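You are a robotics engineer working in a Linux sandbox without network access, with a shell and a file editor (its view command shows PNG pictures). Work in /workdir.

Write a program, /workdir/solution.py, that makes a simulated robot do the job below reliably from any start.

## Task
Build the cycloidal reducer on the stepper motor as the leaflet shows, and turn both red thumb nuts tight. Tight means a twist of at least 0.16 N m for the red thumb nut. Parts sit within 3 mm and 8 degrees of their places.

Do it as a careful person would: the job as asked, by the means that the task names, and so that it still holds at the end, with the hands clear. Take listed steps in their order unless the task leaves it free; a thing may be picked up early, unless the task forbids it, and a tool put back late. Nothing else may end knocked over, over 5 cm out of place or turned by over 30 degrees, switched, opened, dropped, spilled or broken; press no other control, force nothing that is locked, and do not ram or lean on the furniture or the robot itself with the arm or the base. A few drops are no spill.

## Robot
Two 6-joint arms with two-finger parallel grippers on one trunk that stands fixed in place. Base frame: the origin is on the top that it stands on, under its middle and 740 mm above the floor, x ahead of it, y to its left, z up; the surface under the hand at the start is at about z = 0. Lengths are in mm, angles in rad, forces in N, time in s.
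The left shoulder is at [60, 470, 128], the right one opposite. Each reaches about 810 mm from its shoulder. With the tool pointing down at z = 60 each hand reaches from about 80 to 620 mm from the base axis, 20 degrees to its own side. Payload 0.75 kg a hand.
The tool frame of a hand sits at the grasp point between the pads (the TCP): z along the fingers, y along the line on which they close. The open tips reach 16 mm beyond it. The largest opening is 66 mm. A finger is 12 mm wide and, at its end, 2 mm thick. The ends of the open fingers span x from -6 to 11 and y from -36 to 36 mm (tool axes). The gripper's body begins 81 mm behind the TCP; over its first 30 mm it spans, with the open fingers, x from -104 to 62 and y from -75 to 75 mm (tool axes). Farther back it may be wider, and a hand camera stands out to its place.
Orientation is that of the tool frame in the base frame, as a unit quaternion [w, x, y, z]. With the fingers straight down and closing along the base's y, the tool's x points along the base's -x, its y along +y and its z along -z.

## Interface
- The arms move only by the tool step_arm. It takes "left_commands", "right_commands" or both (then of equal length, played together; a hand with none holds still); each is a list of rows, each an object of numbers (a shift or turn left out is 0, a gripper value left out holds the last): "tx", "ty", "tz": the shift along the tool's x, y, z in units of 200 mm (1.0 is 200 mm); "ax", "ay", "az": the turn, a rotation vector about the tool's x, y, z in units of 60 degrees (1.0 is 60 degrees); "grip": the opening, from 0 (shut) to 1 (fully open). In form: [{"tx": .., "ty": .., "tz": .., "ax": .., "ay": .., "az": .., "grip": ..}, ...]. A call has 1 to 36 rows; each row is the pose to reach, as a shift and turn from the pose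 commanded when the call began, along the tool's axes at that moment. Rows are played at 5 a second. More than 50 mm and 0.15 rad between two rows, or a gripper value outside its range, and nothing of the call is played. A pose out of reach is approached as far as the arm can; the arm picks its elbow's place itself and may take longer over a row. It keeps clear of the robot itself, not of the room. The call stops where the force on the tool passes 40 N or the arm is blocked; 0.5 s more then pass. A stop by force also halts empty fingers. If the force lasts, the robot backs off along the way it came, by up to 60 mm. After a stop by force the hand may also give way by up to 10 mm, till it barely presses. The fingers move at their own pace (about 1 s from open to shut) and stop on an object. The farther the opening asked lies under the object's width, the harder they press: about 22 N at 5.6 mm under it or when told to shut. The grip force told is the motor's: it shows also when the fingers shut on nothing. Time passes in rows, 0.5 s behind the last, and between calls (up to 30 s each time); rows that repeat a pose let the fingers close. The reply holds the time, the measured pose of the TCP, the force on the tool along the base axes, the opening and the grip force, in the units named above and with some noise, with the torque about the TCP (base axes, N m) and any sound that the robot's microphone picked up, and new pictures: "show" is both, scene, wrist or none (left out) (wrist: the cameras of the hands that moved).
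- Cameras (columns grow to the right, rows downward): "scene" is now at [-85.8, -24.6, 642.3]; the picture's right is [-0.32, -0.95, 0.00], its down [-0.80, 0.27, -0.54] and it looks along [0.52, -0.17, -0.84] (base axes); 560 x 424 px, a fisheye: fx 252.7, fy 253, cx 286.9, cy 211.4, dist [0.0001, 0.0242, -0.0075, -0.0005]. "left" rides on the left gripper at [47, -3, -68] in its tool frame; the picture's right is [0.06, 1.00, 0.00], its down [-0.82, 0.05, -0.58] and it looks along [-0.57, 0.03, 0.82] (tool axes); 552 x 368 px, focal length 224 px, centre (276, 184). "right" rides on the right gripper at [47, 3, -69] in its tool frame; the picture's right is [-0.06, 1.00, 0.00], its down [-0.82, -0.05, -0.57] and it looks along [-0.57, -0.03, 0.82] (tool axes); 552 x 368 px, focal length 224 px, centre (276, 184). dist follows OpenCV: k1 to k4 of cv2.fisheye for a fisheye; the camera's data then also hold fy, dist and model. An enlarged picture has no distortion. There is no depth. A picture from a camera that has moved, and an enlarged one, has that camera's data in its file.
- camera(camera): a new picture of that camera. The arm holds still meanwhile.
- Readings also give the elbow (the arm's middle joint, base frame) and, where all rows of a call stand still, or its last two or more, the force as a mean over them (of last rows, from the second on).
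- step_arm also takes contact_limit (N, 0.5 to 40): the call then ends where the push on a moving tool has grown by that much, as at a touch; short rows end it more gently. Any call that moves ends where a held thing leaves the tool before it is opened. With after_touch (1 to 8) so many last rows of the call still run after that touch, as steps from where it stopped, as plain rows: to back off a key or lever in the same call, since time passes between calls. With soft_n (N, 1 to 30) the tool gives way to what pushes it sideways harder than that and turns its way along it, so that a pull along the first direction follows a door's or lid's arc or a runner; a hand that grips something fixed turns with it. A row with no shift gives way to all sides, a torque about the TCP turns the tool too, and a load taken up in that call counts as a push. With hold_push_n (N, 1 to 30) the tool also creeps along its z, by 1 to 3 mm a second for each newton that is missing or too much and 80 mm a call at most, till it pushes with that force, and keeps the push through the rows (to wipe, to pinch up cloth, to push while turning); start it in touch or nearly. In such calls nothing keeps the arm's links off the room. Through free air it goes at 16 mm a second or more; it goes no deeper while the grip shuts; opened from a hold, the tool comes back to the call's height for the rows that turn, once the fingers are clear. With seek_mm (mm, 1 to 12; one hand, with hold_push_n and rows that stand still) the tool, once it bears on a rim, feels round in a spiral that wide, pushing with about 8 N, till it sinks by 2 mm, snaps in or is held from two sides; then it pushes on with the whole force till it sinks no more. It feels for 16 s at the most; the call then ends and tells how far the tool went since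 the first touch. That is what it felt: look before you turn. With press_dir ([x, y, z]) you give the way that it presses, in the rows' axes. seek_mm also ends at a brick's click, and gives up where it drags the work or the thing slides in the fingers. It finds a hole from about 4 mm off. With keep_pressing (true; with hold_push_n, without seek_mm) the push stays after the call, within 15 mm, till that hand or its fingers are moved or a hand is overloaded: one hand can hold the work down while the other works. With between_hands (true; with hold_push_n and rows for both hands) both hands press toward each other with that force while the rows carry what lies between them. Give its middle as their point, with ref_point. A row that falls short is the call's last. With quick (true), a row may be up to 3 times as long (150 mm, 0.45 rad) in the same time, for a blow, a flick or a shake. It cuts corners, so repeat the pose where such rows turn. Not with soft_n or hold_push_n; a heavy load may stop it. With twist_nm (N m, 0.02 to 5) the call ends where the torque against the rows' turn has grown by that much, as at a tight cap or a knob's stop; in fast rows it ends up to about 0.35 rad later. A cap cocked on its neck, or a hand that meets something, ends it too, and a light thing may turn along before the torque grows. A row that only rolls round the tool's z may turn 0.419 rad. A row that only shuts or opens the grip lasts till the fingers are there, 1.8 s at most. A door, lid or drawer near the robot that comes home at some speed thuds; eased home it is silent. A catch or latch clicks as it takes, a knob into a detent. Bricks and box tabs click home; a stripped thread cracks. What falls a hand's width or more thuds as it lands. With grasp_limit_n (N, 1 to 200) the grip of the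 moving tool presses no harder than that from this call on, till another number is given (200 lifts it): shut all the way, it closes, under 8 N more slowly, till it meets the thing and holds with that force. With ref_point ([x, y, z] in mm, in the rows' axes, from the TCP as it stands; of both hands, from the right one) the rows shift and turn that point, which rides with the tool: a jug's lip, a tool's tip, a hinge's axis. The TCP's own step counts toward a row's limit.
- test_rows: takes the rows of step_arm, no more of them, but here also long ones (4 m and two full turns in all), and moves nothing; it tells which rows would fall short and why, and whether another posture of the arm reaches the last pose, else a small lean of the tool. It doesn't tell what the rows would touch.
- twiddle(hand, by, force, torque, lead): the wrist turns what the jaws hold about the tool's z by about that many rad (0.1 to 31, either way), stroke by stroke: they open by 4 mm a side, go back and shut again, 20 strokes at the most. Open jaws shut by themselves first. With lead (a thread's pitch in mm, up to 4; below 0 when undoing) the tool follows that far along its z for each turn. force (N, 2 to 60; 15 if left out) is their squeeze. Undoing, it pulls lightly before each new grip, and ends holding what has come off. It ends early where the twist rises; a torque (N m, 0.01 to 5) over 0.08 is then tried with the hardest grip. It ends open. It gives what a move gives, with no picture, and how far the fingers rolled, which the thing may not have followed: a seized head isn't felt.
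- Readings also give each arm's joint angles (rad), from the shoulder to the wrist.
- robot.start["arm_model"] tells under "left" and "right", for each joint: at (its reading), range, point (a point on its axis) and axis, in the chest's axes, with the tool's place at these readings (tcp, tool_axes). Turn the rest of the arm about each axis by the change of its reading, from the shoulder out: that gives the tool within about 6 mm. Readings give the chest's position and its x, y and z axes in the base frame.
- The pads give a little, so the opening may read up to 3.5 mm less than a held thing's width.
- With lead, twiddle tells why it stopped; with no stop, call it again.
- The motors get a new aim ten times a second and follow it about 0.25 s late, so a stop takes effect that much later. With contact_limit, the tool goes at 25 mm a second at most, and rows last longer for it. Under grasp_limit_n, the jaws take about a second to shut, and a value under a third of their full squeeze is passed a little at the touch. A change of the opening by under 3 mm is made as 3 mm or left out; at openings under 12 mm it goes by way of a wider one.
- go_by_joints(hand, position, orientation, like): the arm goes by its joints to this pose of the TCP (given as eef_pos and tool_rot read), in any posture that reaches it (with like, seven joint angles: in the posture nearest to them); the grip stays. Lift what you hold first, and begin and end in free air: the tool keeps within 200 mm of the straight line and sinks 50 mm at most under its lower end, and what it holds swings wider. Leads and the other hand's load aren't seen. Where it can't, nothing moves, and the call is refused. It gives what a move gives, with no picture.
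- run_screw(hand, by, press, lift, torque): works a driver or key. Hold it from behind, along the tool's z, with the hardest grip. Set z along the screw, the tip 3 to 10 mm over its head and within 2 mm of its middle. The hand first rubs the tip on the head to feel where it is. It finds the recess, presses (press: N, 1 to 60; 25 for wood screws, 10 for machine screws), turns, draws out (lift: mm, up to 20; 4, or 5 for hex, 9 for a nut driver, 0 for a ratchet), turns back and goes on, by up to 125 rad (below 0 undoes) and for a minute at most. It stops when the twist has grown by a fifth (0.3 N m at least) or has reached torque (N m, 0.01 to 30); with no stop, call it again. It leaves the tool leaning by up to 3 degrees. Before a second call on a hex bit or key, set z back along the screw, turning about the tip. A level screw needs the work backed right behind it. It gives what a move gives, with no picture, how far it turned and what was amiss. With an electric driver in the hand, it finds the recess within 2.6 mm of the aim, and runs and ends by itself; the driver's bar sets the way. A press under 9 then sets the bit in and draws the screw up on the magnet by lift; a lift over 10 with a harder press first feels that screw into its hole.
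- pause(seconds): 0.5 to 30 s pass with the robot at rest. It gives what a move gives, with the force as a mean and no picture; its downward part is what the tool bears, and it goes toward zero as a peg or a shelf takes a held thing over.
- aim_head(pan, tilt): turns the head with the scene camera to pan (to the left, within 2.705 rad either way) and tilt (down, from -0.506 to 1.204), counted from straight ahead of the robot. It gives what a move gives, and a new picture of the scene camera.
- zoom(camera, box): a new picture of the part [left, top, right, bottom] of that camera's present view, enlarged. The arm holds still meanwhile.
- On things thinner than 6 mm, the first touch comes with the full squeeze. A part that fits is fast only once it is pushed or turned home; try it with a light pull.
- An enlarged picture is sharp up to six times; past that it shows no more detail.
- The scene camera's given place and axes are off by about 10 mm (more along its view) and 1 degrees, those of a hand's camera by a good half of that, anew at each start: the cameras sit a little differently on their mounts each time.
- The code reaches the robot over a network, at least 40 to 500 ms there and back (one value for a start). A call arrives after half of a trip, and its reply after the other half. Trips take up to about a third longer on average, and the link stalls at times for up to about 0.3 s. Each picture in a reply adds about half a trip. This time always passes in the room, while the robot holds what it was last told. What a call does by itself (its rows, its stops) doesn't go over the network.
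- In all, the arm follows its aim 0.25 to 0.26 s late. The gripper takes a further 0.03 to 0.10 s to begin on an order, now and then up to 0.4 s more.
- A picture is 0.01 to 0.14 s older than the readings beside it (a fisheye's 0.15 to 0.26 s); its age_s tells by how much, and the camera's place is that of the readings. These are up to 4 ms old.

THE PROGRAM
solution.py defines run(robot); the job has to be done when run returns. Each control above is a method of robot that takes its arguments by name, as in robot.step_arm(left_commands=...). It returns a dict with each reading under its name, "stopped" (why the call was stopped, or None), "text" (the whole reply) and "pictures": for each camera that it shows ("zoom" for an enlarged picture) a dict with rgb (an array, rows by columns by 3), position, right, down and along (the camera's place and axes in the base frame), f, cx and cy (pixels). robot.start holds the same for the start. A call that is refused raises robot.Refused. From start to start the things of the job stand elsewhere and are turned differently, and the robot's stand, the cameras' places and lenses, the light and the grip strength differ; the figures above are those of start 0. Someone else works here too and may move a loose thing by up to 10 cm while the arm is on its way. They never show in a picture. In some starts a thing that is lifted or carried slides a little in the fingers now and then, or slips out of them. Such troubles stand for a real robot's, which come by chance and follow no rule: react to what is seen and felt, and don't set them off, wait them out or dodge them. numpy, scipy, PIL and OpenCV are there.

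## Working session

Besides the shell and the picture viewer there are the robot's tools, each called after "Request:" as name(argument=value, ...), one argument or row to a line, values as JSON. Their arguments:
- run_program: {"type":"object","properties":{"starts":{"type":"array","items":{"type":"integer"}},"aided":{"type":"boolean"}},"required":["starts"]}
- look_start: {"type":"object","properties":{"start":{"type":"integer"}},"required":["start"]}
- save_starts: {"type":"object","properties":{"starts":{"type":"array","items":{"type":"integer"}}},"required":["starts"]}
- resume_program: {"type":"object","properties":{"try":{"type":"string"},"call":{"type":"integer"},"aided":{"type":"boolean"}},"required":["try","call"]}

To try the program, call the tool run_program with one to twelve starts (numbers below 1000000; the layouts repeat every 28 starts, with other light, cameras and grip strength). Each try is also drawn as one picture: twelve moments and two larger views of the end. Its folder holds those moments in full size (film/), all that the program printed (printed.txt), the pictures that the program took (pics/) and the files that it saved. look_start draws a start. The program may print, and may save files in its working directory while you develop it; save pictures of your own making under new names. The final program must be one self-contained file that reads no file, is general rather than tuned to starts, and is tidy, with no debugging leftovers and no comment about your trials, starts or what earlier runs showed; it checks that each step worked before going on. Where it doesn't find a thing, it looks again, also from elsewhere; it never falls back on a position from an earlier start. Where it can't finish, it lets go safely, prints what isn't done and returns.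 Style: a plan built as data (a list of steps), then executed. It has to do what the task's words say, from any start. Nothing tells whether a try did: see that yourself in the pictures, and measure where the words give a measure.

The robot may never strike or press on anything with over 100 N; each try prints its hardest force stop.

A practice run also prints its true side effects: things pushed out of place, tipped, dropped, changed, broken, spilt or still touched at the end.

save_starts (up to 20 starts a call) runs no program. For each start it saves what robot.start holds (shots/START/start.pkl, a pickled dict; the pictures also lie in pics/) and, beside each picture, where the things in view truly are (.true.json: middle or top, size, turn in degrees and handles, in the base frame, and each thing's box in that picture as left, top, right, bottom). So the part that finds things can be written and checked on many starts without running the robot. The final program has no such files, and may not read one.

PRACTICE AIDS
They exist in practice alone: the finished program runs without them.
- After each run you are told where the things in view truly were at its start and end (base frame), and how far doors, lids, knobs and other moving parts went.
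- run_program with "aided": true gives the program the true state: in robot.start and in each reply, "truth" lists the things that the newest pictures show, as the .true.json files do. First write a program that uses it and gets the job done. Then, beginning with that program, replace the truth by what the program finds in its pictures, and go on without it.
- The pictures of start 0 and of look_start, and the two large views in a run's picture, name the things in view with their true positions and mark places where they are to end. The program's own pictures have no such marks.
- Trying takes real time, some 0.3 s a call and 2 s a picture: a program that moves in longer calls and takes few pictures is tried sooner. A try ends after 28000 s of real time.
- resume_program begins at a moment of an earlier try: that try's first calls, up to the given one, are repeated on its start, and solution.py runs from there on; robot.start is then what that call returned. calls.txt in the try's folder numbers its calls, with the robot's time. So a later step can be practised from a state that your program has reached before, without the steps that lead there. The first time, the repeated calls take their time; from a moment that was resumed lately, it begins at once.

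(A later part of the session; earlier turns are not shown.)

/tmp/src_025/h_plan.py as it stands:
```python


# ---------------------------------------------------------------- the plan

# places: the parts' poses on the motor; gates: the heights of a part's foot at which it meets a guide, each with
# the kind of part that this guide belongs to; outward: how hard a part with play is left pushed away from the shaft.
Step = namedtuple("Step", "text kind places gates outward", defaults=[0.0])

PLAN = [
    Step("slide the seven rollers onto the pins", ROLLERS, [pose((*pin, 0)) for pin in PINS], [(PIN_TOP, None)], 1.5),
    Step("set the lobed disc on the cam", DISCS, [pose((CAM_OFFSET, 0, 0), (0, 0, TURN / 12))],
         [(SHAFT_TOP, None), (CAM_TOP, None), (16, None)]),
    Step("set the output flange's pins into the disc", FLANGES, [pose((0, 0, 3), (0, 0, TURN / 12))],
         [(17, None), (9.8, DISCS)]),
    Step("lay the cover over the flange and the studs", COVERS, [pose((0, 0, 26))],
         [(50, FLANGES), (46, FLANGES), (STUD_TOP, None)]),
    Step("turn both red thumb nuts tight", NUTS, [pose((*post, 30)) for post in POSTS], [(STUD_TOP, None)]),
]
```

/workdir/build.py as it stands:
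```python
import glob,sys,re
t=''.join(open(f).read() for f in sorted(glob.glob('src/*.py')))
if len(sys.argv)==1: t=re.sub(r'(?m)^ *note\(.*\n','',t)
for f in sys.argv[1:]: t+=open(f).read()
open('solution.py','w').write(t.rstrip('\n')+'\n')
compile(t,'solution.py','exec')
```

```bash
cd /workdir && cat src/f_hand.py
```

```text
# ---------------------------------------------------------------- hands

FIT_FLOOR = np.diag(np.square([0.5, 0.5, 0.5, 0.003, 0.003, 0.003]))
PICK_SLACK, RELEASE_SLACK = 14.0, 8.0       # how much wider than a part the fingers open
PAD_MIDDLE = 2.5
LEVERS = np.array([500, 500, 400, 200, 200, 100])       # mm that the hand moves for a rad of each joint
PITCH, FULL_ROLL, TIGHT = 1.0, 2.75, 0.16   # of the studs; of a stroke, to either side; N m
NUT_GRASP = pose((PAD_MIDDLE, 0, TIP_REACH + 5.5), (np.pi, 0, 0))
FEELERS = ((0, 0), (1.4, 0), (2.0, 0.02), (2.0, -0.02), (2.6, 0.04), (2.6, -0.04), (3.2, 0.065), (3.2, -0.065))


def raised(T, height):
    return pose((0, 0, height)) @ T


def clasp(kind, T, yaw, lean=0.0):
    """The tool pose that takes a part which stands at pose T."""
    return downward(carry(T, (0, 0, kind.hold)), yaw) @ pose(turn=(0, -lean, 0)) @ pose((-PAD_MIDDLE, 0, -TIP_REACH))


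class Hand(Arm):
    """An arm that looks, finds its way over the bench, and handles parts."""

    def __init__(self, robot, side, bench):
        super().__init__(robot, side)
        self.bench, self.taught = bench, False
        self.rest = downward(self.shoulder * (0, 0.87, 0) + (290, 0, 270), 0)
        self.part, self.grasp = None, None          # what it holds, and that part's pose in the tool's frame

    # -- finding the way

    def reaches(self, T):
        """Whether the arm gets to pose T without reaching closely past the trunk."""
        reach = T[:3, 3] - self.shoulder
        along, aside, _ = rot(-azimuth(reach) * UP) @ -self.shoulder
        return self.posture(T)[1] < 0.1 and (abs(aside) > 150 or np.hypot(*reach[:2]) < along + 45)

    def body(self):
        if self.part is None:
            return hand_points(max(self.opening, self.gap))
        return np.vstack([hand_points(self.part.kind.width), carry(self.grasp, self.part.kind.points)])

    def clear(self, way):
        """Whether the hand keeps its distance on a way through these postures; over the ends less has to do."""
        def probe(q):
            points = carry(self.tool(q), body)
            return points[0, :2], min(self.bench.room(points, self.part), points[:, 2].min())

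        body = self.body()
        ends = [probe(self.q), probe(way[-1])]
        for a, b in zip([self.q] + way, way):
            for q in np.linspace(a, b, int(abs(b - a) @ LEVERS / 14) + 2)[1:]:
                place, room = probe(q)
                if room < min(14, *(least - 1.5 + 0.15 * max(np.linalg.norm(place - end) - 10, 0) for end, least in ends)):
                    return False
        return True

    def ways(self, T):
        """Ways to pose T, the low and short ones first; the later ones roll the hand at a roomy place."""
        start = self.here()
        yield [self.posture(T)[0]]
        for place in (None, (230, 0), (230, self.shoulder[1] / 3), (280, self.shoulder[1] / 2), self.rest[:2, 3]):
            for height in (130, 150, 170, 195, 230, 95, 65):
                up, down = ([self.posture(raised(P, rise))[0] for rise in np.linspace(0, max(0, height - P[2, 3]), 4)]
                            for P in (start, T))
                hubs = [np.r_[self.posture(downward((*place, height + 20), 0))[0][:5], end[-1][5]] for end in (up, down)
                        if place is not None]
                yield up[1:] + hubs + down[::-1]

    def travel(self, *poses):
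        """Goes to the first of these poses to which a way is clear, or as near as the arm reaches; returns its number."""
        self.regain_step()
        for number, T in enumerate(poses):
            way = next(filter(self.clear, self.ways(T)), None)
            if way is not None:
                self.follow(way, pace=22.0 if self.part else 35.0)
                return number
        raise Trouble("the %s hand finds no clear way" % self.side)

    def park(self):
        if np.linalg.norm(self.here()[:3, 3] - self.rest[:3, 3]) > 40:
            self.travel(self.rest)

    def settle(self, T, within=1.5):
        """Glides to pose T, again if the joints leave the tool too far from it."""
        for _ in range(4):
            self.glide(T)
            if np.linalg.norm(self.here()[:3, 3] - T[:3, 3]) < within:
                break

    # -- looking

    def look(self):
        view = View(self.robot.camera(camera=self.side)["pictures"][self.side])
        view.pose = self.eye()
        return view

    def closer(self, view, kind, T, margin=4):
        """An enlarged picture of a part at pose T; view is the hand's present picture."""
        rim = ring(kind.radius + margin, 8)
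        box = view.box(carry(T, np.vstack([np.c_[rim, np.full(8, z)] for z in (0, kind.height)])), 1.5)
        if kind is NUTS or min(box[2] - box[0], box[3] - box[1]) < 40 or box[3] - box[1] > 0.7 * view.size[1]:
            return view
        zoom = View(self.robot.zoom(camera=self.side, box=box)["pictures"]["zoom"])
        zoom.pose = view.pose @ inv(view.given) @ zoom.given
        return zoom

    def measure(self, view, shape, T, subject=None, **search):
        """The fit of a shape near pose T, behind everything but the subject itself."""
        camera, tool = inv(view.pose), self.here()
        if self.part:
            self.part.pose = tool @ self.grasp
        blockers = [(hull, camera @ tool, 1.0) for hull in finger_hulls(self.part.kind.width if self.part else self.gap)]
        blockers += [(part.kind.shape, camera @ part.pose, 1.0) for part in self.bench.parts
                     if part is not subject and np.linalg.norm(part.pose[:3, 3] - T[:3, 3]) < 110]
        if shape is not MOTOR:
            blockers.append((MOTOR, camera @ self.bench.motor, 0.5))
        return view.search(shape, camera @ T, blockers, **search)

    def sight_fingers(self):
        """Learns from the fingertips how the camera sits on the hand; tells whether it made them out."""
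        fit = self.look().search(fingertips(self.gap), inv(self.mount()), far=(22, 22, 26),
                                 spread=(9, 9, 9, 0.012, 0.012, 0.012), tries=6)
        note('fingers', self, fit)
        return fit.share > 0.8 and self.learn(lambda errors: vector(inv(fit.T) @ inv(self.mount(errors))),
                                              4 * fit.covariance + FIT_FLOOR / 4)

    def sight_motor(self, view, far=6.0):
        """Learns from the motor where the hand truly is, and returns the motor's pose as seen from there."""
        motor = self.bench.motor
        fit = self.measure(view, MOTOR, motor, far=(far, far, 0.7 * far), tries=3 if far < 20 else 5,
                           spread=(far, far, far, far / 400, far / 400, far / 400))
        note('motor', self, fit, view, MOTOR, motor)
        if fit.share < 0.5 or fit.hits < 40 or not self.learn(
                lambda errors: vector(inv(fit.T) @ inv(self.tool(self.q, errors) @ self.mount(errors)) @ motor),
                6 * fit.covariance + FIT_FLOOR):
            raise Trouble("the %s hand cannot make out the motor" % self.side)
        view.pose = self.eye()
        return view.pose @ fit.T

    def sight_part(self, part, far, turn_known=True):
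        """Measures a part that stands on the table, which also tells how high the hand is."""
        kind, view = part.kind, self.look()
        turns = (0,) if turn_known or not kind.period else np.arange(0, kind.period, 0.08)
        for zoomed in (False, True):
            view = self.closer(view, kind, part.pose) if zoomed else view
            fit = self.measure(view, kind.shape, part.pose, part, far=(2, 2, 3) if zoomed else (far, far, 3),
                               turns=turns, spread=(5, 5, 3, 0.005, 0.005, 0.05))
            note('part', self, fit, view, kind.shape, part.pose)
            if fit.share < 0.5:
                self.bench.parts.remove(part)
                raise Trouble("the %s is not where it was" % kind.name)
            if zoomed:
                in_camera = inv(self.eye()) @ view.pose
                self.learn(lambda errors: (self.tool(self.q, errors) @ self.mount(errors) @ in_camera @ fit.T)[2, 3:],
                           np.eye(1) * (4 * fit.covariance[2, 2] + 1.5 ** 2))
                view.pose = self.eye() @ in_camera
            level = 0.7 * (view.pose @ fit.T)[2, 3] if zoomed else 0
            middle = view.ground(view.project(carry(fit.T, kind.middle)), level + kind.height / 2)
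            part.pose = pose(middle - kind.middle, (0, 0, heading(view.pose @ fit.T)))

    def sight_pins(self, part):
        """Looks under the flange's plate from the side, to tell how its pins stand."""
        body, options = hand_points(FULL_GAP), []
        for yaw in np.arange(16) * TURN / 16:
            T = downward(part.pose[:3, 3] + 10 * UP, yaw) @ pose(turn=(0, -0.6, 0)) @ pose((0, 0, -115))
            sight = np.linspace(part.middle(), carry(T, self.mount()[:3, 3]), 10)
            if self.reaches(T) and self.bench.room(carry(T, body)) > 16:
                options.append((min(self.bench.room(sight, part), 25) - 2 * abs(self.posture(T)[0] - self.q).sum(), T))
        self.opening = FULL_GAP
        self.travel(*(T for _, T in sorted(options, key=lambda option: -option[0])))
        self.sight_part(part, 14.0, turn_known=False)

    def holds(self):
        return self.part is not None and self.opening == 0 and self.gap > 0.6 * self.part.kind.width

    def sight_load(self, view):
        """Measures how the part lies in the fingers, between which it may have slid or swivelled."""
        kind = self.part.kind
        if not self.holds():
            raise Trouble("the %s is not in the %s hand" % (kind.name, self.side))
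        spread = (2, 2, 2, 0.03, 0.03, 1e-4 if kind is FLANGES else 0.03)
        held = self.here() @ self.grasp
        zoom = self.closer(view, kind, held)
        fit = self.measure(zoom, kind.shape, held, self.part, far=(4, 4, 4), spread=spread)
        note('load', self, fit, zoom, kind.shape, held)
        if fit.share < 0.65:
            tips = pose((PAD_MIDDLE, 0, TIP_REACH))
            swivels = [self.here() @ tips @ pose(turn=(0, angle, 0)) @ inv(tips) @ self.grasp for angle in span(0.72, 0.12)]
            held = view.pose @ max((self.measure(view, kind.shape, T, self.part, far=(8, 8, 10), spread=spread, tries=2)
                                    for T in swivels), key=lambda fit: fit.hits * fit.share).T
            zoom = self.closer(view, kind, held)
            fit = self.measure(zoom, kind.shape, held, self.part, far=(2, 2, 3), spread=spread)
            note('load', self, fit, zoom, kind.shape, held)
        if fit.share < 0.5:
            raise Trouble("the %s cannot be made out in the %s hand" % (kind.name, self.side))
        self.grasp = inv(self.here()) @ zoom.pose @ fit.T

    # -- handling

    def pick(self, part, yaw, lean):
        kind = part.kind
        if kind is FLANGES:
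            self.sight_pins(part)
        self.opening = kind.width + PICK_SLACK
        above = kind.height - kind.hold
        self.travel(raised(clasp(kind, part.pose, yaw, lean), above + 28))
        self.sight_part(part, 14.0, turn_known=kind is FLANGES)
        self.settle(raised(clasp(kind, part.pose, kind.square(part.pose, yaw), lean), above + 6), 2.5)
        self.sight_part(part, 4.0)
        yaw = kind.square(part.pose, yaw)
        for turn in (0, TURN / 24, -TURN / 24) if kind in (DISCS, FLANGES) and not lean else (0,):
            T = clasp(kind, part.pose, yaw + turn, lean)
            if turn:
                if self.gap < 0.935 * kind.width:
                    break
                self.grip(kind.width + RELEASE_SLACK)
            self.settle(T)
            self.grip(0)
            grasp = inv(self.here()) @ part.pose
            grasp[1, 3] -= carry(grasp, (0, 0, kind.hold))[1]
            note('grasp', self, grasp[:3, 3])
        self.part, self.grasp = part, grasp
        self.glide(raised(self.here(), 20))
        self.sight_load(self.look())

    def release(self, slack=RELEASE_SLACK):
        """Opens the fingers and lifts them off the part."""
        part, kind = self.part, self.part.kind
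        part.pose = self.here() @ self.grasp
        self.part = None
        self.grip(kind.width + slack)
        self.glide(raised(self.here(), kind.height - kind.hold + 16), learn=False)

    def set_down(self, poses):
        """Stands the held part on the table in the first of these poses to which a way is clear."""
        part = self.part
        T = poses[self.travel(*(raised(T, 15) @ inv(self.grasp) for T in poses))]
        self.sight_load(self.look())
        self.settle(raised(T, 4) @ inv(self.grasp), 2.5)
        self.glide(raised(T, -2) @ inv(self.grasp), learn=False)
        note('down', self, self.foot(T))
        self.release(PICK_SLACK)
        part.pose = pose(part.pose[:3, 3] * (1, 1, 0), (0, 0, heading(part.pose)))

    def foot(self, frame):
        """Where the held part's foot is in this frame."""
        return (inv(frame) @ self.here() @ self.grasp)[:3, 3]

    def sight_both(self, far=3.0):
        """Measures the held part and the motor in one picture; returns the motor's pose."""
        view = self.look()
        motor = self.sight_motor(view, far)
        self.sight_load(view)
        return motor

    def feel(self, place, sink, feelers):
        """Sets the held part's foot lightly on this place and feels round until it sinks in."""
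        roll = self.q[5]
        for index, (radius, turn) in enumerate(feelers):
            circle = place + np.c_[ring(radius, 9), np.zeros(9)]
            targets = [*circle, circle[0], place] if radius else [place]
            self.steer(self.grasp[:3, 3], targets, [roll + turn] * len(targets), 3.5 + 0.4 * index)
            note('feel', self, index, self.foot(pose(place)))
            if self.foot(pose(place))[2] < -sink:
                return True
        return False

    def seat(self, goal, gates, outward):
        """Lowers the held part to its pose on the motor, and leaves it pushed outward by so much.

        gates are the poses in which it meets a guide.
        """
        def hover(T, height):
            return motor @ raised(T, height) @ inv(self.grasp)

        motor, kind = self.bench.motor, self.part.kind
        self.travel(hover(gates[0], 14))
        motor = self.sight_both(6.0)
        for patience in (4, 4, 6, 4, 8, 8):
            self.settle(hover(gates[0], 4), 2.0)
            motor = self.sight_both()
            for gate in gates:
                if gate is not gates[0] and self.foot(motor @ gate)[2] > 5:
                    self.glide(hover(gate, 3), learn=False)
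                note('gate', self, self.foot(motor @ gate), np.degrees(rotvec(inv(motor @ gate) @ self.here() @ self.grasp)))
                sink = min(2.2, gate[2, 3] - goal[2, 3] - 0.6)
                if self.foot(motor @ gate)[2] > -sink and not self.feel((motor @ gate)[:3, 3], sink, FEELERS[:patience]):
                    break
            else:
                if self.foot(motor @ goal)[2] > 1:
                    self.glide(hover(goal @ spin(heading(inv(motor @ goal) @ self.here() @ self.grasp)), -1), learn=False)
                if outward:
                    self.steer(self.grasp[:3, 3], [carry(motor, goal[:3, 3] + outward * unit(goal[:3, 3]))], [self.q[5]])
            motor = self.sight_both()
            foot = self.foot(motor @ goal)
            note('seat', self, foot)
            if np.hypot(*foot[:2]) < (1.2 if kind is NUTS else 2.0) and foot[2] < 3:
                return motor
            self.glide(raised(self.here(), 6 - self.foot(motor @ gates[0])[2]), learn=False)
            motor = self.sight_both()
        raise Trouble("the %s does not go on" % kind.name)

    def roll_to(self, roll, place):
        """Lets go of the nut at this place, lifts the fingers, rolls them and lowers them round it again."""
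        self.grip(NUTS.width + RELEASE_SLACK)
        self.grasp = NUT_GRASP
        rolls = np.linspace(self.q[5], roll, int(abs(roll - self.q[5]) / 0.36) + 2)
        self.steer(self.grasp[:3, 3], [place + 7 * UP] * len(rolls), rolls, learn=True)
        for tolerance in (1.5, 1.5, 1.8, 2.2, 2.8):
            self.steer(self.grasp[:3, 3], [place], [roll], learn=True)
            note('regrip', self, self.foot(pose(place)))
            if np.linalg.norm(self.foot(pose(place))) < tolerance:
                return
        raise Trouble("the %s hand does not settle round the nut" % self.side)

    def creep(self, place, count):
        """Rolls on in small steps, and yields the twist that the wrist reads after each."""
        for _ in range(count):
            self.steer(self.grasp[:3, 3], [place], [self.q[5] + 0.045])
            note('twist', self, '%.2f %.2f' % (self.twist, self.q[5]))
            yield self.twist

    def tighten(self, place):
        """Turns the nut with three grips that span one of its flats; returns the best twist beyond the wrist's friction."""
        start = np.clip(self.q[5], -2.0, 1.5)
        self.roll_to(start - 0.3, place)
        friction, twists, best = np.mean(list(self.creep(place, 6))), [0, 0], 0
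        for roll in start + np.arange(3) * TURN / 24:
            self.roll_to(roll, place)
            self.grip(0)
            for twist in self.creep(place, 5):
                twists.append(twist - friction)
                best = max(best, np.mean(twists[-3:]))
                if best > 1.6 * TIGHT:
                    return best
        return best

    def stroke(self, place, bottom):
        """Rolls the held nut on from this place till the wrist's range ends or the nut resists.

        Returns its new place, and whether it resisted.
        """
        for _ in range(30):
            if not self.holds():
                raise Trouble("the nut has left the %s hand" % self.side)
            near, gap = place[2] < bottom + 0.8, self.gap
            rolls = np.linspace(self.q[5], min(self.q[5] + (0.25 if near else 0.7), FULL_ROLL), 3)[1:]
            place = place - (rolls[-1] - self.q[5]) * PITCH / TURN * UP
            self.steer(self.grasp[:3, 3], [place] * 2, rolls, 0.7)
            pushed = np.hypot(*self.foot(pose(place))[:2]) > 2.8
            resists = self.twist > 0.25 or (near and (pushed or abs(self.gap - gap) > 0.45))
            note('stroke', self, '%.2f %.2f left %.2f' % (self.twist, self.q[5], place[2] - bottom), self.foot(pose(place)))
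            if resists or pushed or self.q[5] > FULL_ROLL - 0.1:
                break
        return place, resists

    def run_down(self, place, bottom):
        """Turns the nut at this place down its stud to the height bottom, and tight; returns the best twist."""
        twists = [0]
        for _ in range(25):
            resists = twists[-1] > 0.6 * TIGHT
            if not resists:
                self.roll_to(-FULL_ROLL, place)
                self.grip(0)
                place, resists = self.stroke(place, bottom)
            if resists:
                twists.append(self.tighten(place))
                note('round', self, twists[-1])
            if twists[-1] > 1.5 * TIGHT or sum(twist > 0.6 * TIGHT for twist in twists) == 3 or place[2] < bottom - 1.5:
                break
        return max(twists)

    def inspect(self, part, goal, far=3.0):
        """Measures how a part sits near pose goal on the motor.

        Returns the motor's pose as seen from here and the part's pose on it, which is None if it is not there.
        """
        kind, view = part.kind, self.look()
        motor = self.sight_motor(view)
        view = self.closer(view, kind, motor @ goal)
        fit = self.measure(view, kind.shape, motor @ goal, part, far=(far, far, far + 2),
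                           spread=(2, 2, 3, 0.02, 0.02, 1e-4 if kind is FLANGES else 0.05))
        note('check', self, fit, view, kind.shape, motor @ goal)
        return motor, inv(motor) @ view.pose @ fit.T if fit.share > 0.5 else None

    def confirm(self, part, goal, slack):
        """Makes sure, if need be by a second look from higher up, that a part sits at most slack above pose goal."""
        for rise in (0, 20):
            if rise:
                self.glide(raised(self.here(), rise))
            lies = self.inspect(part, goal)[1]
            miss = None if lies is None else vector(inv(goal) @ lies)
            if lies is not None and np.hypot(*miss[:2]) < 2.5 and miss[2] < slack and np.linalg.norm(miss[3:]) < 0.12:
                return lies
        raise Trouble("the %s is not in its place" % part.kind.name)
```

```bash
cd /workdir && cat src/g_job.py src/h_plan.py
```

```text
# ---------------------------------------------------------------- the job

MOST_ACTIONS, MOST_TROUBLES = 70, 7         # in all; in a row


class Job:
    """Carries out the steps of the plan with both hands."""

    def __init__(self, robot):
        self.robot, self.bench = robot, Bench()
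        self.hands = [Hand(robot, side, self.bench) for side in ("left", "right")]
        self.head_error = None

    def take_turn(self, hand):
        """Clears the way for one hand."""
        for other in self.hands:
            if other is not hand:
                other.park()

    def tile(self, view, centre, half):
        """An enlarged picture from the head of a square of the table; view is the head's present picture."""
        box = view.box(centre + grid((-half, half), (-half, half), [0]))
        tile = View(self.robot.zoom(camera="scene", box=box)["pictures"]["zoom"])
        tile.pose = view.pose @ inv(view.given) @ tile.given
        return tile

    def find_motor(self, view):
        """Finds the motor from the head, and corrects the head camera's pose by it; tells whether it was there."""
        camera, guess = inv(view.pose), pose((300, 0, PLATE_HEIGHT))
        shifts = grid(span(130, 3), span(180, 3), [0])
        guess = pose(shifts[view.scan(MOTOR, camera @ guess, shifts @ camera[:3, :3].T, blur=1.0).argmax()]) @ guess
        tile = self.tile(view, guess[:3, 3] * (1, 1, 0), 130)
        fit = tile.search(MOTOR, inv(tile.pose) @ guess, far=(12, 12, 25), turns=span(0.2, 0.1),
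                          spread=(10, 10, 10, 0.02, 0.02, 0.1))
        note('scene motor %.2f' % fit.share)
        if fit.share > 0.6:
            seen = tile.pose @ fit.T
            self.bench.motor = pose((*seen[:2, 3], PLATE_HEIGHT), (0, 0, heading(seen)))
            self.head_error = self.bench.motor @ inv(seen)
            view.pose = self.head_error @ view.given
        return fit.share > 0.6

    def lost(self, step):
        return self.bench.sheet is None

    def get_bearings(self, step):
        """Takes the hands out of the head's sight, finds the motor and the leaflet, and lists the parts."""
        for hand in self.hands:
            hand.jump(hand.posture(hand.rest)[0])
        for pan, tilt in ((0.0, 1.05), (0.2, 0.95), (-0.2, 1.15)):
            view = View(self.robot.aim_head(pan=pan, tilt=tilt)["pictures"]["scene"])
            if self.find_motor(view):
                self.bench.find_sheet(self.tile(view, (480, 0, 0), 330))
                return self.survey(view)
        raise Trouble("the motor is not in sight")

    def survey(self, view):
        """Lists the loose parts anew from the head; those that it does not see are kept while some are missing."""
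        bench = self.bench
        tiles = [self.tile(view, (260, y, 0), 230) for y in (170, -190)]
        if bench.border is None:
            bench.find_border(tiles[0])
        known = [part for part in bench.parts if part.stage == LOOSE]
        bench.parts = [part for part in bench.parts if part.stage > LOOSE]
        for tile in tiles:
            bench.notice(tile, 900)
        bench.notice_cover(tiles)
        for part in known:
            if part.kind in bench.missing() and not bench.knows(part.kind, part.pose[:3, 3]):
                bench.parts.append(part)
        note('parts', None, ' '.join('%s(%d,%d)' % (p.kind.name[:3], *p.pose[:2, 3]) for p in bench.parts if not p.stage))

    def look_round(self, kind):
        """Looks with the hands for a part that the head does not see, first behind the motor."""
        x, y = self.bench.motor[:2, 3]
        places = [(x + 70, y, 1), (x + 70, y, -1)] + [(px, side * py, side) for side in (1, -1)
                                                      for px, py in ((400, 220), (200, 250), (200, 60))]
        for x, y, side in places:
            hand = self.hands[side < 0]
            self.take_turn(hand)
            hand.travel(downward((x, y, 215), azimuth((x, y) - hand.shoulder[:2])))
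            view = hand.look()
            self.bench.notice(view, 260)
            self.bench.notice_cover([view])
            note('lookround', hand, x, y, len(self.bench.loose(kind)))
            if self.bench.loose(kind):
                return
        raise Trouble("no %s is to be seen" % kind.name)

    def untaught(self, step):
        return [hand for hand in self.hands if not hand.taught]

    def teach(self, step):
        """Lets one hand learn its errors from its fingertips and from four sights of the motor."""
        hand, motor = self.untaught(step)[0], self.bench.motor[:3, 3] * (1, 1, 0)
        self.take_turn(hand)
        hand.forget()
        outward = unit(motor - hand.shoulder * (1, 1, 0))
        doubts, fingers_seen = [8.0, 10.0, 14.0, 35.0], hand.sight_fingers()
        for turn, height, back in ((0, 215, 0), (1.4, 185, 30), (-1.4, 185, 30), (0, 160, 0),
                                   (0.7, 200, 15), (-0.7, 200, 15), (2.1, 185, 30), (-2.1, 185, 30)):
            hand.travel(downward(motor - back * outward + height * UP, azimuth(outward) + turn))
            fingers_seen = fingers_seen or hand.sight_fingers()
            view = hand.look()
            with suppress(Trouble):
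                hand.sight_motor(view, doubts[-1])
                doubts.pop()
                self.bench.notice(view, 200)
            if not doubts:
                break
        hand.taught = fingers_seen and not doubts
        if not hand.taught:
            raise Trouble("the %s hand cannot tell where it is" % hand.side)

    def pick_merit(self, hand, part, yaw, lean):
        """How good a way to take the part this is; None if it is impossible."""
        kind = part.kind
        T = clasp(kind, part.pose, yaw, lean)
        if not (hand.reaches(T) and hand.reaches(raised(T, 45))):
            return None
        room = self.bench.room(carry(T, hand_points(kind.width + PICK_SLACK)), part)
        sight = np.linspace(carry(part.pose, (0, 0, kind.height)), carry(raised(T, 20), hand.mount()[:3, 3]), 8)
        if room < 2:
            return None
        return min(room, 12) + min(self.bench.room(sight, part), 10) / 2 - 25 * abs(lean) - abs(hand.posture(T)[0][5])

    def stance(self, hand, part, grasp, goal, period):
        """The best of the poses like goal in which the hand can leave the part, with its merit."""
        kind, best = part.kind, (None, None)
        body = hand_points(kind.width + RELEASE_SLACK)
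        for turn in np.arange(0, TURN - 0.01, period or TURN / 24):
            T = goal @ spin(turn) @ inv(grasp)
            if not (hand.reaches(pose(6 * unit((T[:3, 3] - hand.shoulder) * (1, 1, 0))) @ raised(T, 50)) and hand.reaches(T)):
                continue
            room = self.bench.room(carry(T, body[body[:, 2] < TIP_REACH - 2]), part)
            aside = np.linalg.norm((carry(T, hand.mount()[:3, 3]) - self.bench.motor[:3, 3])[:2])
            merit = min(room, 6) - aside / 15 - max(0, abs(hand.posture(T)[0][5]) - 2.2) * 8
            if kind is NUTS:
                merit -= 3 * max(hand.posture(T)[0][5] + 1, 0)
            if room > 1.5 and (best[0] is None or merit > best[0]):
                best = (merit, goal @ spin(turn))
        return best

    def choose(self, parts, goals):
        """The best hand, part, grip and goal for bringing one of these parts straight to the motor.

        What only one hand can reach comes first.
        """
        def alone(hand, T):
            return not any(other.reaches(raised(clasp(kind, T, 0), 45)) for other in self.hands if other is not hand)

        kind, options = parts[0].kind, []
        for hand in self.hands:
            ends = None
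            for part in parts:
                for yaw in kind.square(part.pose, np.arange(24) * TURN / 24):
                    merit = self.pick_merit(hand, part, yaw, 0.0)
                    if merit is None:
                        continue
                    if kind.period or ends is None:
                        grasp = inv(clasp(kind, part.pose, yaw)) @ part.pose
                        ends = [(self.stance(hand, part, grasp, goal, kind.period)[0], goal) for goal in goals]
                        ends = [(worth + 8 * alone(hand, goal), goal) for worth, goal in ends if worth is not None]
                    options += [(merit + worth + 12 * alone(hand, part.pose), hand, part, yaw, goal) for worth, goal in ends]
        return max(options, key=lambda option: option[0], default=None)

    def relay(self, parts, goals):
        """Moves one of these parts to a free place from which a hand can bring it straight to the motor."""
        kind = parts[0].kind
        picks = [(self.pick_merit(hand, part, yaw, lean), hand, part, yaw, lean) for hand in self.hands for part in parts
                 for lean in span(0.6, 0.15) for yaw in kind.square(part.pose, np.arange(24) * TURN / 24)]
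        picks = sorted((pick for pick in picks if pick[0] is not None), key=lambda pick: -pick[0])
        for _, hand, part, yaw, lean in picks[:12]:
            place, grasp = part.pose, inv(clasp(kind, part.pose, yaw, lean)) @ part.pose
            for spot in self.free_spots(part):
                part.pose = self.stance(hand, part, grasp, spot, 0)[1]
                handy = part.pose is not None and self.choose([part], goals)
                part.pose = place
                if handy:
                    note('relay', hand, kind.name, part.pose[:2, 3], yaw, lean, spot[:2, 3])
                    self.take_turn(hand)
                    hand.pick(part, yaw, lean)
                    return self.put_aside(hand, [spot])
        raise Trouble("no %s can be reached" % kind.name)

    def free_spots(self, part):
        """Places between the arms with room for the part and a hand, best first."""
        reach = np.hypot(*part.kind.points[:, :2].T).max()
        places = grid(np.arange(120, 400, 15), span(240, 15), [0])
        rooms = np.array([self.bench.room(place[None], part) for place in places]) - reach
        merits = (np.minimum(rooms, 40) - abs(places[:, 1]) / 10 - places[:, 0] / 30
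                  - np.maximum(190 - np.hypot(*places[:, :2].T), 0) / 3)
        return [pose(places[index]) for index in np.argsort(-merits) if rooms[index] > 12][:60]

    def vacant(self, step):
        """The poses of this step on the motor at which it is not done yet."""
        if self.bench.motor is None:
            return step.places
        taken = [part.pose[:2, 3] for part in self.bench.parts if part.stage >= step.stage and part.kind is step.kind]
        goals = [self.bench.motor @ place for place in step.places]
        return [goal for goal in goals if all(np.linalg.norm(goal[:2, 3] - place) > 10 for place in taken)]

    def fit(self, step):
        """Brings one part of this step to its place."""
        motor, kind = self.bench.motor, step.kind
        if not self.bench.loose(kind):
            self.look_round(kind)
        choice = self.choose(self.bench.loose(kind), self.vacant(step))
        if choice is None:
            self.relay(self.bench.loose(kind), self.vacant(step))
            choice = self.choose(self.bench.loose(kind), self.vacant(step))
        if choice is None:
            raise Trouble("no hand can bring the %s to the motor" % kind.name)
        _, hand, part, yaw, goal = choice
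        note('choice', hand, kind.name, part.pose[:2, 3], yaw)
        self.take_turn(hand)
        hand.pick(part, yaw, 0.0)
        goal = self.stance(hand, part, hand.grasp, goal, kind.period)[1]
        if goal is None:
            raise Trouble("the %s sits badly in the %s hand" % (kind.name, hand.side))
        goal = inv(motor) @ goal
        offs = {other.kind: other.off for other in self.bench.parts if other.stage > LOOSE}
        gates = [offs.get(guide, np.eye(4)) @ raised(goal, height - goal[2, 3]) for height, guide in step.gates]
        seen = hand.seat(goal, gates, step.outward)
        if kind is NUTS:
            part.stage = FITTED
            hand.stroke((seen @ goal)[:3, 3], 0)
        hand.release()
        part.pose, part.stage = motor @ goal, LOOSE
        lies = hand.confirm(part, goal, 2.2)
        note('radial', hand, '%.2f' % (np.hypot(*lies[:2, 3]) - np.hypot(*goal[:2, 3])))
        part.off = pose((*carry(lies, (0, 0, kind.height))[:2], goal[2, 3]), (0, 0, heading(lies))) @ inv(goal)
        part.stage = FITTED

    def tighten(self, step):
        """Turns one of the nuts on the studs down to its place, and tight."""
        motor, options = self.bench.motor, []
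        for hand in self.hands:
            for goal in self.vacant(step):
                nut = min(self.bench.parts, key=lambda part: np.linalg.norm(part.pose[:3, 3] - goal[:3, 3]))
                T = self.stance(hand, nut, NUT_GRASP, raised(goal, 7), 0)[1]
                if T is not None:
                    options.append((np.linalg.norm(T[:3, 3] - hand.shoulder), hand, nut, inv(motor) @ goal, T))
        if not options:
            raise Trouble("no hand reaches the nut")
        _, hand, nut, goal, T = min(options, key=lambda option: option[0])
        note('choice', hand, 'turn')
        self.take_turn(hand)
        hand.opening = NUTS.width + RELEASE_SLACK
        for height, far in ((28, 6.0), (12, 5.0)):
            hand.travel(raised(T, height) @ inv(NUT_GRASP))
            seen, lies = hand.inspect(nut, raised(goal, 3.5), far)
        if lies is None or np.linalg.norm(lies[:2, 3] - goal[:2, 3]) > 2:
            self.bench.parts.remove(nut)
            raise Trouble("the nut is not on its stud")
        hand.part = nut
        twist = hand.run_down(carry(seen, (*goal[:2, 3], lies[2, 3])), (seen @ goal)[2, 3])
        note('tight', hand, twist)
        hand.release()
        nut.pose = motor @ goal
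        hand.confirm(nut, goal, 1.0)
        if twist < TIGHT:
            raise Trouble("the nut took only %.2f N m" % twist)
        nut.stage = TIGHTENED

    def put_aside(self, hand, wishes=()):
        """Stands the held part on the first of these places that suits, else on any free one."""
        poses = (self.stance(hand, hand.part, hand.grasp, spot, 0)[1] for spot in [*wishes, *self.free_spots(hand.part)])
        hand.set_down(list(islice((T for T in poses if T is not None), 5)))

    def let_go(self):
        """Empties and parks both hands."""
        for hand in sorted(self.hands, key=lambda hand: hand.here()[2, 3]):
            hand.regain_step()
            if hand.part and hand.part.stage > LOOSE:
                hand.part = None
            elif not hand.holds():
                self.bench.parts = [part for part in self.bench.parts if part is not hand.part]
                hand.part = None
            if not hand.part and hand.opening == 0:
                hand.grip(hand.gap + RELEASE_SLACK)
            if hand.here()[2, 3] < 150:
                hand.glide(raised(hand.here(), min(150 - hand.here()[2, 3], 45)), learn=False)
            if hand.part:
                self.put_aside(hand)
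            hand.park()

    def recover(self):
        """Clears the hands away and looks where the parts are now."""
        if self.bench.sheet is not None:
            self.let_go()
            view = View(self.robot.camera(camera="scene")["pictures"]["scene"])
            view.pose = self.head_error @ view.given
            self.survey(view)
            note('world')

    def carry_out(self, plan):
        """Works on the first step that is not done, till all are or there is too much trouble; returns those left."""
        troubles = 0
        for _ in range(MOST_ACTIONS):
            step = next((step for step in plan if step.left(self, step)), None)
            if step is None or troubles == MOST_TROUBLES:
                break
            try:
                if troubles:
                    self.recover()
                note('CHECKPOINT', self)
                step.action(self, step)
                troubles = 0
            except Trouble as trouble:
                note('TROUBLE', None, trouble)
                print("Trouble while trying to %s: %s." % (step.text, trouble))
                troubles += 1
        for _ in range(3 if self.bench.sheet is not None else 0):
            with suppress(Trouble):
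                self.let_go()
        return [step for step in plan if step.left(self, step)]


# ---------------------------------------------------------------- the plan

# A step's action is repeated while something is left of it.  It brings parts of one kind to a stage, at these places
# on the motor.  gates: the heights of a part's foot at which it meets a guide, each with the kind of part that the
# guide belongs to; outward: how far a part with play is pushed away from the shaft.
Step = namedtuple("Step", "text action left kind stage places gates outward", defaults=[None, None, (), (), 0.0])

PLAN = [
    Step("find the motor, the leaflet and the parts", Job.get_bearings, Job.lost),
    Step("let both hands learn where they truly are", Job.teach, Job.untaught),
    Step("slide the seven rollers onto the pins", Job.fit, Job.vacant, ROLLERS, FITTED,
         [pose((*pin, 0)) for pin in PINS], [(PIN_TOP, None)], 1.5),
    Step("set the lobed disc on the cam", Job.fit, Job.vacant, DISCS, FITTED,
         [pose((CAM_OFFSET, 0, 0), (0, 0, TURN / 12))], [(SHAFT_TOP, None), (CAM_TOP, None), (16, None)]),
    Step("set the output flange's pins into the disc", Job.fit, Job.vacant, FLANGES, FITTED,
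         [pose((0, 0, 3), (0, 0, TURN / 12))], [(17, None), (9.8, DISCS)]),
    Step("lay the cover over the flange and the studs", Job.fit, Job.vacant, COVERS, FITTED,
         [pose((0, 0, 26))], [(50, FLANGES), (46, FLANGES), (STUD_TOP, None)]),
    Step("start both red thumb nuts on the studs", Job.fit, Job.vacant, NUTS, FITTED,
         [pose((*post, STUD_TOP - 1.4)) for post in POSTS], [(STUD_TOP, None)]),
    Step("turn both red thumb nuts tight", Job.tighten, Job.vacant, NUTS, TIGHTENED,
         [pose((*post, 30)) for post in POSTS]),
]


def run(robot):
    left = Job(robot).carry_out(PLAN)
    for step in left:
        print("Not done: %s." % step.text)
    if not left:
        print("The reducer is built, and both nuts are tight.")
```

Request:
run_program(
  starts=[10],
  aided=true,
)

```text
start 10: the program ran to its end; ended at 1146 s after 751 calls; force stops 0; side effects: none; picture: runs/030_start10/film.png
truly, at the start (base frame, mm): roller middle [228.0, 186.0, 8.0], turned -85.0 degrees; roller middle [423.0, 38.0, 8.0], turned 167.0 degrees; roller middle [403.0, 144.0, 8.0], turned -92.0 degrees; roller middle [286.0, 298.0, 8.0], turned 6.0 degrees; roller middle [223.0, 223.0, 8.0], turned 29.0 degrees; roller middle [390.0, 54.0, 8.0], turned 14.0 degrees; lobed disc middle [300.0, 121.0, 10.0], turned 3.0 degrees; output flange middle [152.0, -42.0, 24.0], turned -155.0 degrees; cover middle [373.0, -112.0, 8.0], turned 171.0 degrees; red thumb nut middle [393.0, -24.0, 7.0], turned -11.0 degrees; red thumb nut middle [286.0, -349.0, 7.0], turned -86.0 degrees; brass thumb nut middle [265.0, 375.0, 7.0], turned 90.0 degrees; brass thumb nut middle [205.0, 375.0, 7.0], turned 90.0 degrees; cover plate middle [355.0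, 475.0, 9.0], turned -2.0 degrees; toothed rack middle [270.0, 476.0, 16.0], turned 86.0 degrees; leaflet middle [568.0, 52.0, 133.0], turned -89.0 degrees
truly, at the end (base frame, mm): roller middle [271.0, 58.0, 68.0], turned 40.0 degrees; roller middle [271.0, -17.0, 68.0], turned -180.0 degrees; roller middle [304.0, 50.0, 68.0], turned -46.0 degrees; roller middle [304.0, -10.0, 68.0], turned 98.0 degrees; roller middle [246.0, 4.0, 68.0], turned -114.0 degrees; roller middle [318.0, 20.0, 68.0], turned 88.0 degrees; roller middle [246.0, 37.0, 68.0], turned -114.0 degrees; lobed disc middle [283.0, 19.0, 70.0], turned 120.0 degrees; output flange middle [280.0, 20.0, 87.0], turned -178.0 degrees; cover middle [281.0, 20.0, 94.0], turned 90.0 degrees; red thumb nut middle [280.0, 76.0, 97.0], turned -47.0 degrees; red thumb nut middle [280.0, -36.0, 97.0], turned 44.0 degrees; brass thumb nut middle [265.0, 375.0, 7.0], turned 90.0 degrees; toothed rack middle [270.0, 476.0, 16.0], turned 86.0 degrees; brass thumb nut middle [205.0, 375.0, 7.0], turned 90.0 degrees; cover plate middle [355.0, 475.0, 9.0], turned -2.0 degrees
The reducer is built, and both nuts are tight.
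```

```bash
cd /workdir && python3 dev/st.py 030; grep -h TROUBLE runs/030*/log.txt; python3 build.py; cp solution.py /workdir/dev/final_v1.py; cat dev/st.py; cat /tmp/sim1.txt
```

```text
030_start10  lrol:0. lrol:0. lrol:1. lrol:1. lrol:1. lrol:0. ~ lrol:0. llob:000. rout:00. rcov:3.2_3.000. rred:0. ~ lred:0. ltur:T0.28 rtur:T0.26 | grip 25 25 m0.70 f0.99 p0.63 l0.68 c0.62
# st.py RUN : compact statistics per start
import sys,glob,re,pickle,numpy as np
for d in sorted(glob.glob('/workdir/runs/%03d_*'%int(sys.argv[1])),key=lambda d:int(d.split('start')[1])):
    L=open(d+'/log.txt').read().split('\n'); out=[]; low={}
    for l in L:
        w=l.split()
        if len(w)<3: continue
        if w[2]=='choice': out.append(' '+w[1]+w[3][:3]+':')
        elif w[2]=='relay': out.append(' ~')
        elif w[2]=='gate': out.append('_')
        elif w[2]=='feel': out[-1]=w[3]
        elif w[2]=='seat': out.append('.')
        elif w[2]=='tight': out.append('T%.2f'%float(w[3]))
        elif w[1]=='TROUBLE': out.append(' !!')
        elif w[2] in('motor','part','load','check','fingers'):
            try: low.setdefault(w[2],[]).append(float(w[3]))
            except ValueError: pass
    try:
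        LOG=pickle.load(open(d+'/log.pkl','rb'))[1]; g=[np.percentile([r[2].get(s+'_grasp_force',0) for r in LOG],97) for s in('left','right')]
    except Exception: g=[0,0]
    print(d.split('/')[-1],''.join(out),'| grip %.0f %.0f'%tuple(g),' '.join('%s%.2f'%(k[0],min(v)) for k,v in low.items()))
200 ok1; 201 ok2; 202 ok2; 203 ok2; 204 ok5; 205 ok2; 206 ok3; 207 ok4; 208 ok3; 209 ok6; 210 ok5; 211 [280. -30.] FAIL the left hand finds no clear way [[199.0, -343.0], [79.0, 118.0]] @['fit', 'pick', 'travel'] 4s 
212 ok1; 213 ok2; 214 ok1; 215 ok5; 216 ok5; 217 ok5; 218 ok3; 219 ok1; 220 ok1; 221 ok1; 222 ok0; 223 ok5; 224 ok3; 225 ok1; 226 ok2; 227 ok2; 228 ok2; 229 ok3; 230 ok5; 231 ok1; 232 ok2; 233 ok4; 234 ok2; 235 ok3; 236 ok6; 237 [330. -30.] FAIL no cover can be reached [[154.0, -243.0]] @['fit', 'relay'] 11s ~lrol(465,91)l0.00>(195,-45) ~lout(382,79)l0.00>(180,-60)
238 ok3; 239 ok5; 240 ok4; 241 ok4; 242 ok7; 243 ok1; 244 ok5; 245 ok2; 246 ok3; 247 ok4; 248 ok3; 249 [330.  20.] FAIL no lobed disc can be reached [[369.0, -303.0]] @['fit', 'relay'] 18s ~rrol(132,-252)l-0.15>(195,90) ~rrol(181,-343)l-0.30>(195,90)
250 ok5; 251 ok1; 252 ok3; 253 ok7; 254 ok3; 255 ok4; 256 ok2; 257 ok5; 258 ok3; 259 [280. -30.] FAIL the left hand finds no clear way [[62.0, 182.0]] @['fit', 'seat', 'travel'] 7s ~rrol(176,-269)l-0.15>(390,0) ~rlob(66,-218)l-0.15>(150,-120)
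260 ok3; 261 ok1; 262 ok4; 263 ok2; 264 [280. -30.] FAIL the left hand finds no clear way [[74.0, 172.0]] @['fit', 'seat', 'travel'] 5s 
265 ok4; 266 ok3; 267 ok4; 268 [330.  20.] FAIL no cover can be reached [[331.0, -304.0]] @['fit', 'relay'] 16s ~lrol(153,275)l-0.30>(180,-60)
269 ok4; 270 ok2; 271 ok3; 272 ok3; 273 ok4; 274 ok4; 275 ok2; 276 [330.  20.] FAIL no lobed disc can be reached [[120.0, -129.0]] @['fit', 'relay'] 52s ~rrol(190,-272)l-0.15>(210,0) ~rrol(195,-311)l-0.30>(210,0)
277 ok2; 278 ok6; 279 ok7; 280 ok2; 281 ok4; 282 ok5; 283 ok5; 284 ok2; 285 ok7; 286 ok4; 287 ok4; 288 ok0; 289 ok3; 290 ok2; 291 ok5; 292 ok2; 293 ok2; 294 ok2; 295 [280. -80.] FAIL the left hand finds no clear way [[97.0, -301.0], [64.0, 145.0], [97.0, 148.0]] @['fit', 'relay', 'pick', 'travel'] 6s ~lrol(164,160)l0.00>(255,30) ~lrol(63,145)l0.00>(255,30)
296 ok3; 297 ok4; 298 ok2; 299 ok3; 300 ok2; 301 ok1; 302 ok4; 303 ok6; 304 ok4; 305 ok1; 306 ok6; 307 ok4; 308 ok4; 309 ok6; 310 ok1; 311 ok4; 312 ok2; 313 ok3; 314 ok2; 315 ok4; 316 ok3; 317 ok2; 318 ok3; 319 ok6; 320 ok1; 321 ok2; 322 ok2; 323 ok7; 324 ok4; 325 ok3; 
```

Request:
run_program(
  starts=[11,12,13],
)

```text
start 11: the program ran to its end; ended at 1253 s after 803 calls; force stops 0; side effects: none; picture: runs/031_start11/film.png
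truly, at the start (base frame, mm): roller middle [434.0, -126.0, 8.0], turned -37.0 degrees; roller middle [326.0, 225.0, 8.0], turned -51.0 degrees; roller middle [244.0, 121.0, 8.0], turned -7.0 degrees; roller middle [293.0, 87.0, 8.0], turned 103.0 degrees; roller middle [237.0, 174.0, 8.0], turned -27.0 degrees; lobed disc middle [420.0, 194.0, 10.0], turned 150.0 degrees; output flange middle [434.0, 9.0, 24.0], turned -8.0 degrees; cover middle [361.0, -180.0, 8.0], turned 92.0 degrees; red thumb nut middle [431.0, -67.0, 7.0], turned 116.0 degrees; brass thumb nut middle [255.0, 325.0, 7.0], turned 90.0 degrees; brass thumb nut middle [315.0, 325.0, 7.0], turned 90.0 degrees; toothed rack middle [321.0, 425.0, 16.0], turned 86.0 degrees; leaflet middle [601.0, -61.0, 133.0], turned -88.0 degrees; toothed rack middle [245.0, 424.0, 16.0], turned -87.0 degrees; cover plate middle [405.0, 425.0, 9.0], turned -2.0 degrees
truly, at the end (base frame, mm): roller middle [322.0, -67.0, 68.0], turned -98.0 degrees; roller middle [368.0, -30.0, 68.0], turned -55.0 degrees; roller middle [296.0, -46.0, 68.0], turned -12.0 degrees; roller middle [354.0, 0.0, 68.0], turned 39.0 degrees; roller middle [295.0, -14.0, 68.0], turned -106.0 degrees; roller middle [321.0, 7.0, 68.0], turned -143.0 degrees; roller middle [354.0, -60.0, 68.0], turned 68.0 degrees; lobed disc middle [333.0, -30.0, 70.0], turned -60.0 degrees; output flange middle [330.0, -30.0, 87.0], turned 120.0 degrees; cover middle [330.0, -29.0, 94.0], turned 89.0 degrees; red thumb nut middle [330.0, -86.0, 97.0], turned -141.0 degrees; red thumb nut middle [330.0, 26.0, 97.0], turned -121.0 degrees; toothed rack middle [321.0, 425.0, 16.0], turned 86.0 degrees; toothed rack middle [245.0, 424.0, 16.0], turned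 -87.0 degrees; brass thumb nut middle [315.0, 325.0, 7.0], turned 90.0 degrees; brass thumb nut middle [255.0, 325.0, 7.0], turned 90.0 degrees
The reducer is built, and both nuts are tight.

start 12: the program ran to its end; ended at 484 s after 383 calls; force stops 0; side effects: none; picture: runs/031_start12/film.png
truly, at the start (base frame, mm): roller middle [434.0, -19.0, 8.0], turned -155.0 degrees; roller middle [377.0, 144.0, 8.0], turned 67.0 degrees; roller middle [303.0, 159.0, 8.0], turned -136.0 degrees; roller middle [291.0, 214.0, 8.0], turned -130.0 degrees; roller middle [364.0, 104.0, 8.0], turned -81.0 degrees; lobed disc middle [360.0, 251.0, 10.0], turned -5.0 degrees; output flange middle [387.0, -88.0, 24.0], turned 168.0 degrees; cover middle [212.0, -281.0, 8.0], turned -71.0 degrees; red thumb nut middle [243.0, -68.0, 7.0], turned 93.0 degrees; red thumb nut middle [177.0, -159.0, 7.0], turned 122.0 degrees; leaflet middle [562.0, 83.0, 133.0], turned -91.0 degrees; brass thumb nut middle [315.0, 375.0, 7.0], turned 90.0 degrees; brass thumb nut middle [255.0, 375.0, 7.0], turned 90.0 degrees; toothed rack middle [321.0, 475.0, 16.0], turned 86.0 degrees
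truly, at the end (base frame, mm): roller middle [321.0, -17.0, 68.0], turned -36.0 degrees; roller middle [321.0, 57.0, 68.0], turned -127.0 degrees; roller middle [353.0, -10.0, 68.0], turned 67.0 degrees; roller middle [296.0, 3.0, 68.0], turned 35.0 degrees; roller middle [368.0, 20.0, 68.0], turned -92.0 degrees; roller middle [296.0, 37.0, 68.0], turned 111.0 degrees; roller middle [354.0, 50.0, 68.0], turned 83.0 degrees; lobed disc middle [333.0, 21.0, 70.0], turned 60.0 degrees; output flange middle [330.0, 20.0, 87.0], turned -120.0 degrees; cover middle [212.0, -281.0, 8.0], turned -71.0 degrees; red thumb nut middle [243.0, -68.0, 7.0], turned 93.0 degrees; red thumb nut middle [177.0, -159.0, 7.0], turned 122.0 degrees; brass thumb nut middle [315.0, 375.0, 7.0], turned 90.0 degrees; brass thumb nut middle [255.0, 375.0, 7.0], turned 90.0 degrees; toothed rack middle [321.0, 475.0, 16.0], turned 86.0 degrees; toothed rack middle [245.0, 474.0, 16.0], turned -87.0 degrees
Trouble while trying to slide the seven rollers onto the pins: the roller is not where it was.
Trouble while trying to lay the cover over the flange and the studs: no cover can be reached.
Trouble while trying to lay the cover over the flange and the studs: no cover can be reached.
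Trouble while trying to lay the cover over the flange and the studs: no cover can be reached.
Trouble while trying to lay the cover over the flange and the studs: no cover can be reached.
Trouble while trying to lay the cover over the flange and the studs: no cover can be reached.
Trouble while trying to lay the cover over the flange and the studs: no cover can be reached.
Trouble while trying to lay the cover over the flange and the studs: no cover can be reached.
Not done: lay the cover over the flange and the studs.
Not done: start both red thumb nuts on the studs.
Not done: turn both red thumb nuts tight.

start 13: the program ran to its end; ended at 1121 s after 713 calls; force stops 0; side effects: none; picture: runs/031_start13/film.png
truly, at the start (base frame, mm): roller middle [402.0, -70.0, 8.0], turned 139.0 degrees; roller middle [389.0, 82.0, 8.0], turned -117.0 degrees; roller middle [417.0, 193.0, 8.0], turned 136.0 degrees; roller middle [152.0, 197.0, 8.0], turned -93.0 degrees; lobed disc middle [283.0, 214.0, 10.0], turned -158.0 degrees; output flange middle [263.0, -291.0, 24.0], turned -178.0 degrees; cover middle [368.0, -189.0, 8.0], turned -91.0 degrees; red thumb nut middle [123.0, 34.0, 7.0], turned -129.0 degrees; red thumb nut middle [120.0, -286.0, 7.0], turned 180.0 degrees; leaflet middle [545.0, -49.0, 133.0], turned -94.0 degrees; brass thumb nut middle [265.0, 375.0, 7.0], turned 90.0 degrees; brass thumb nut middle [205.0, 375.0, 7.0], turned 90.0 degrees; toothed rack middle [271.0, 475.0, 16.0], turned 86.0 degrees
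truly, at the end (base frame, mm): roller middle [245.0, 37.0, 68.0], turned -146.0 degrees; roller middle [318.0, 20.0, 68.0], turned -81.0 degrees; roller middle [304.0, 50.0, 68.0], turned -21.0 degrees; roller middle [271.0, 57.0, 68.0], turned -11.0 degrees; roller middle [271.0, -18.0, 68.0], turned 110.0 degrees; roller middle [304.0, -9.0, 68.0], turned -113.0 degrees; roller middle [246.0, 3.0, 68.0], turned 175.0 degrees; lobed disc middle [284.0, 20.0, 70.0], turned -120.0 degrees; output flange middle [280.0, 20.0, 87.0], turned -119.0 degrees; cover middle [280.0, 20.0, 94.0], turned -90.0 degrees; red thumb nut middle [280.0, 76.0, 97.0], turned -79.0 degrees; red thumb nut middle [280.0, -36.0, 97.0], turned 163.0 degrees; brass thumb nut middle [265.0, 375.0, 7.0], turned 90.0 degrees; toothed rack middle [271.0, 475.0, 16.0], turned 86.0 degrees; brass thumb nut middle [205.0, 375.0, 7.0], turned 90.0 degrees; cover plate middle [355.0, 475.0, 9.0], turned -2.0 degrees
Trouble while trying to slide the seven rollers onto the pins: the roller is not where it was.
The reducer is built, and both nuts are tight.
```

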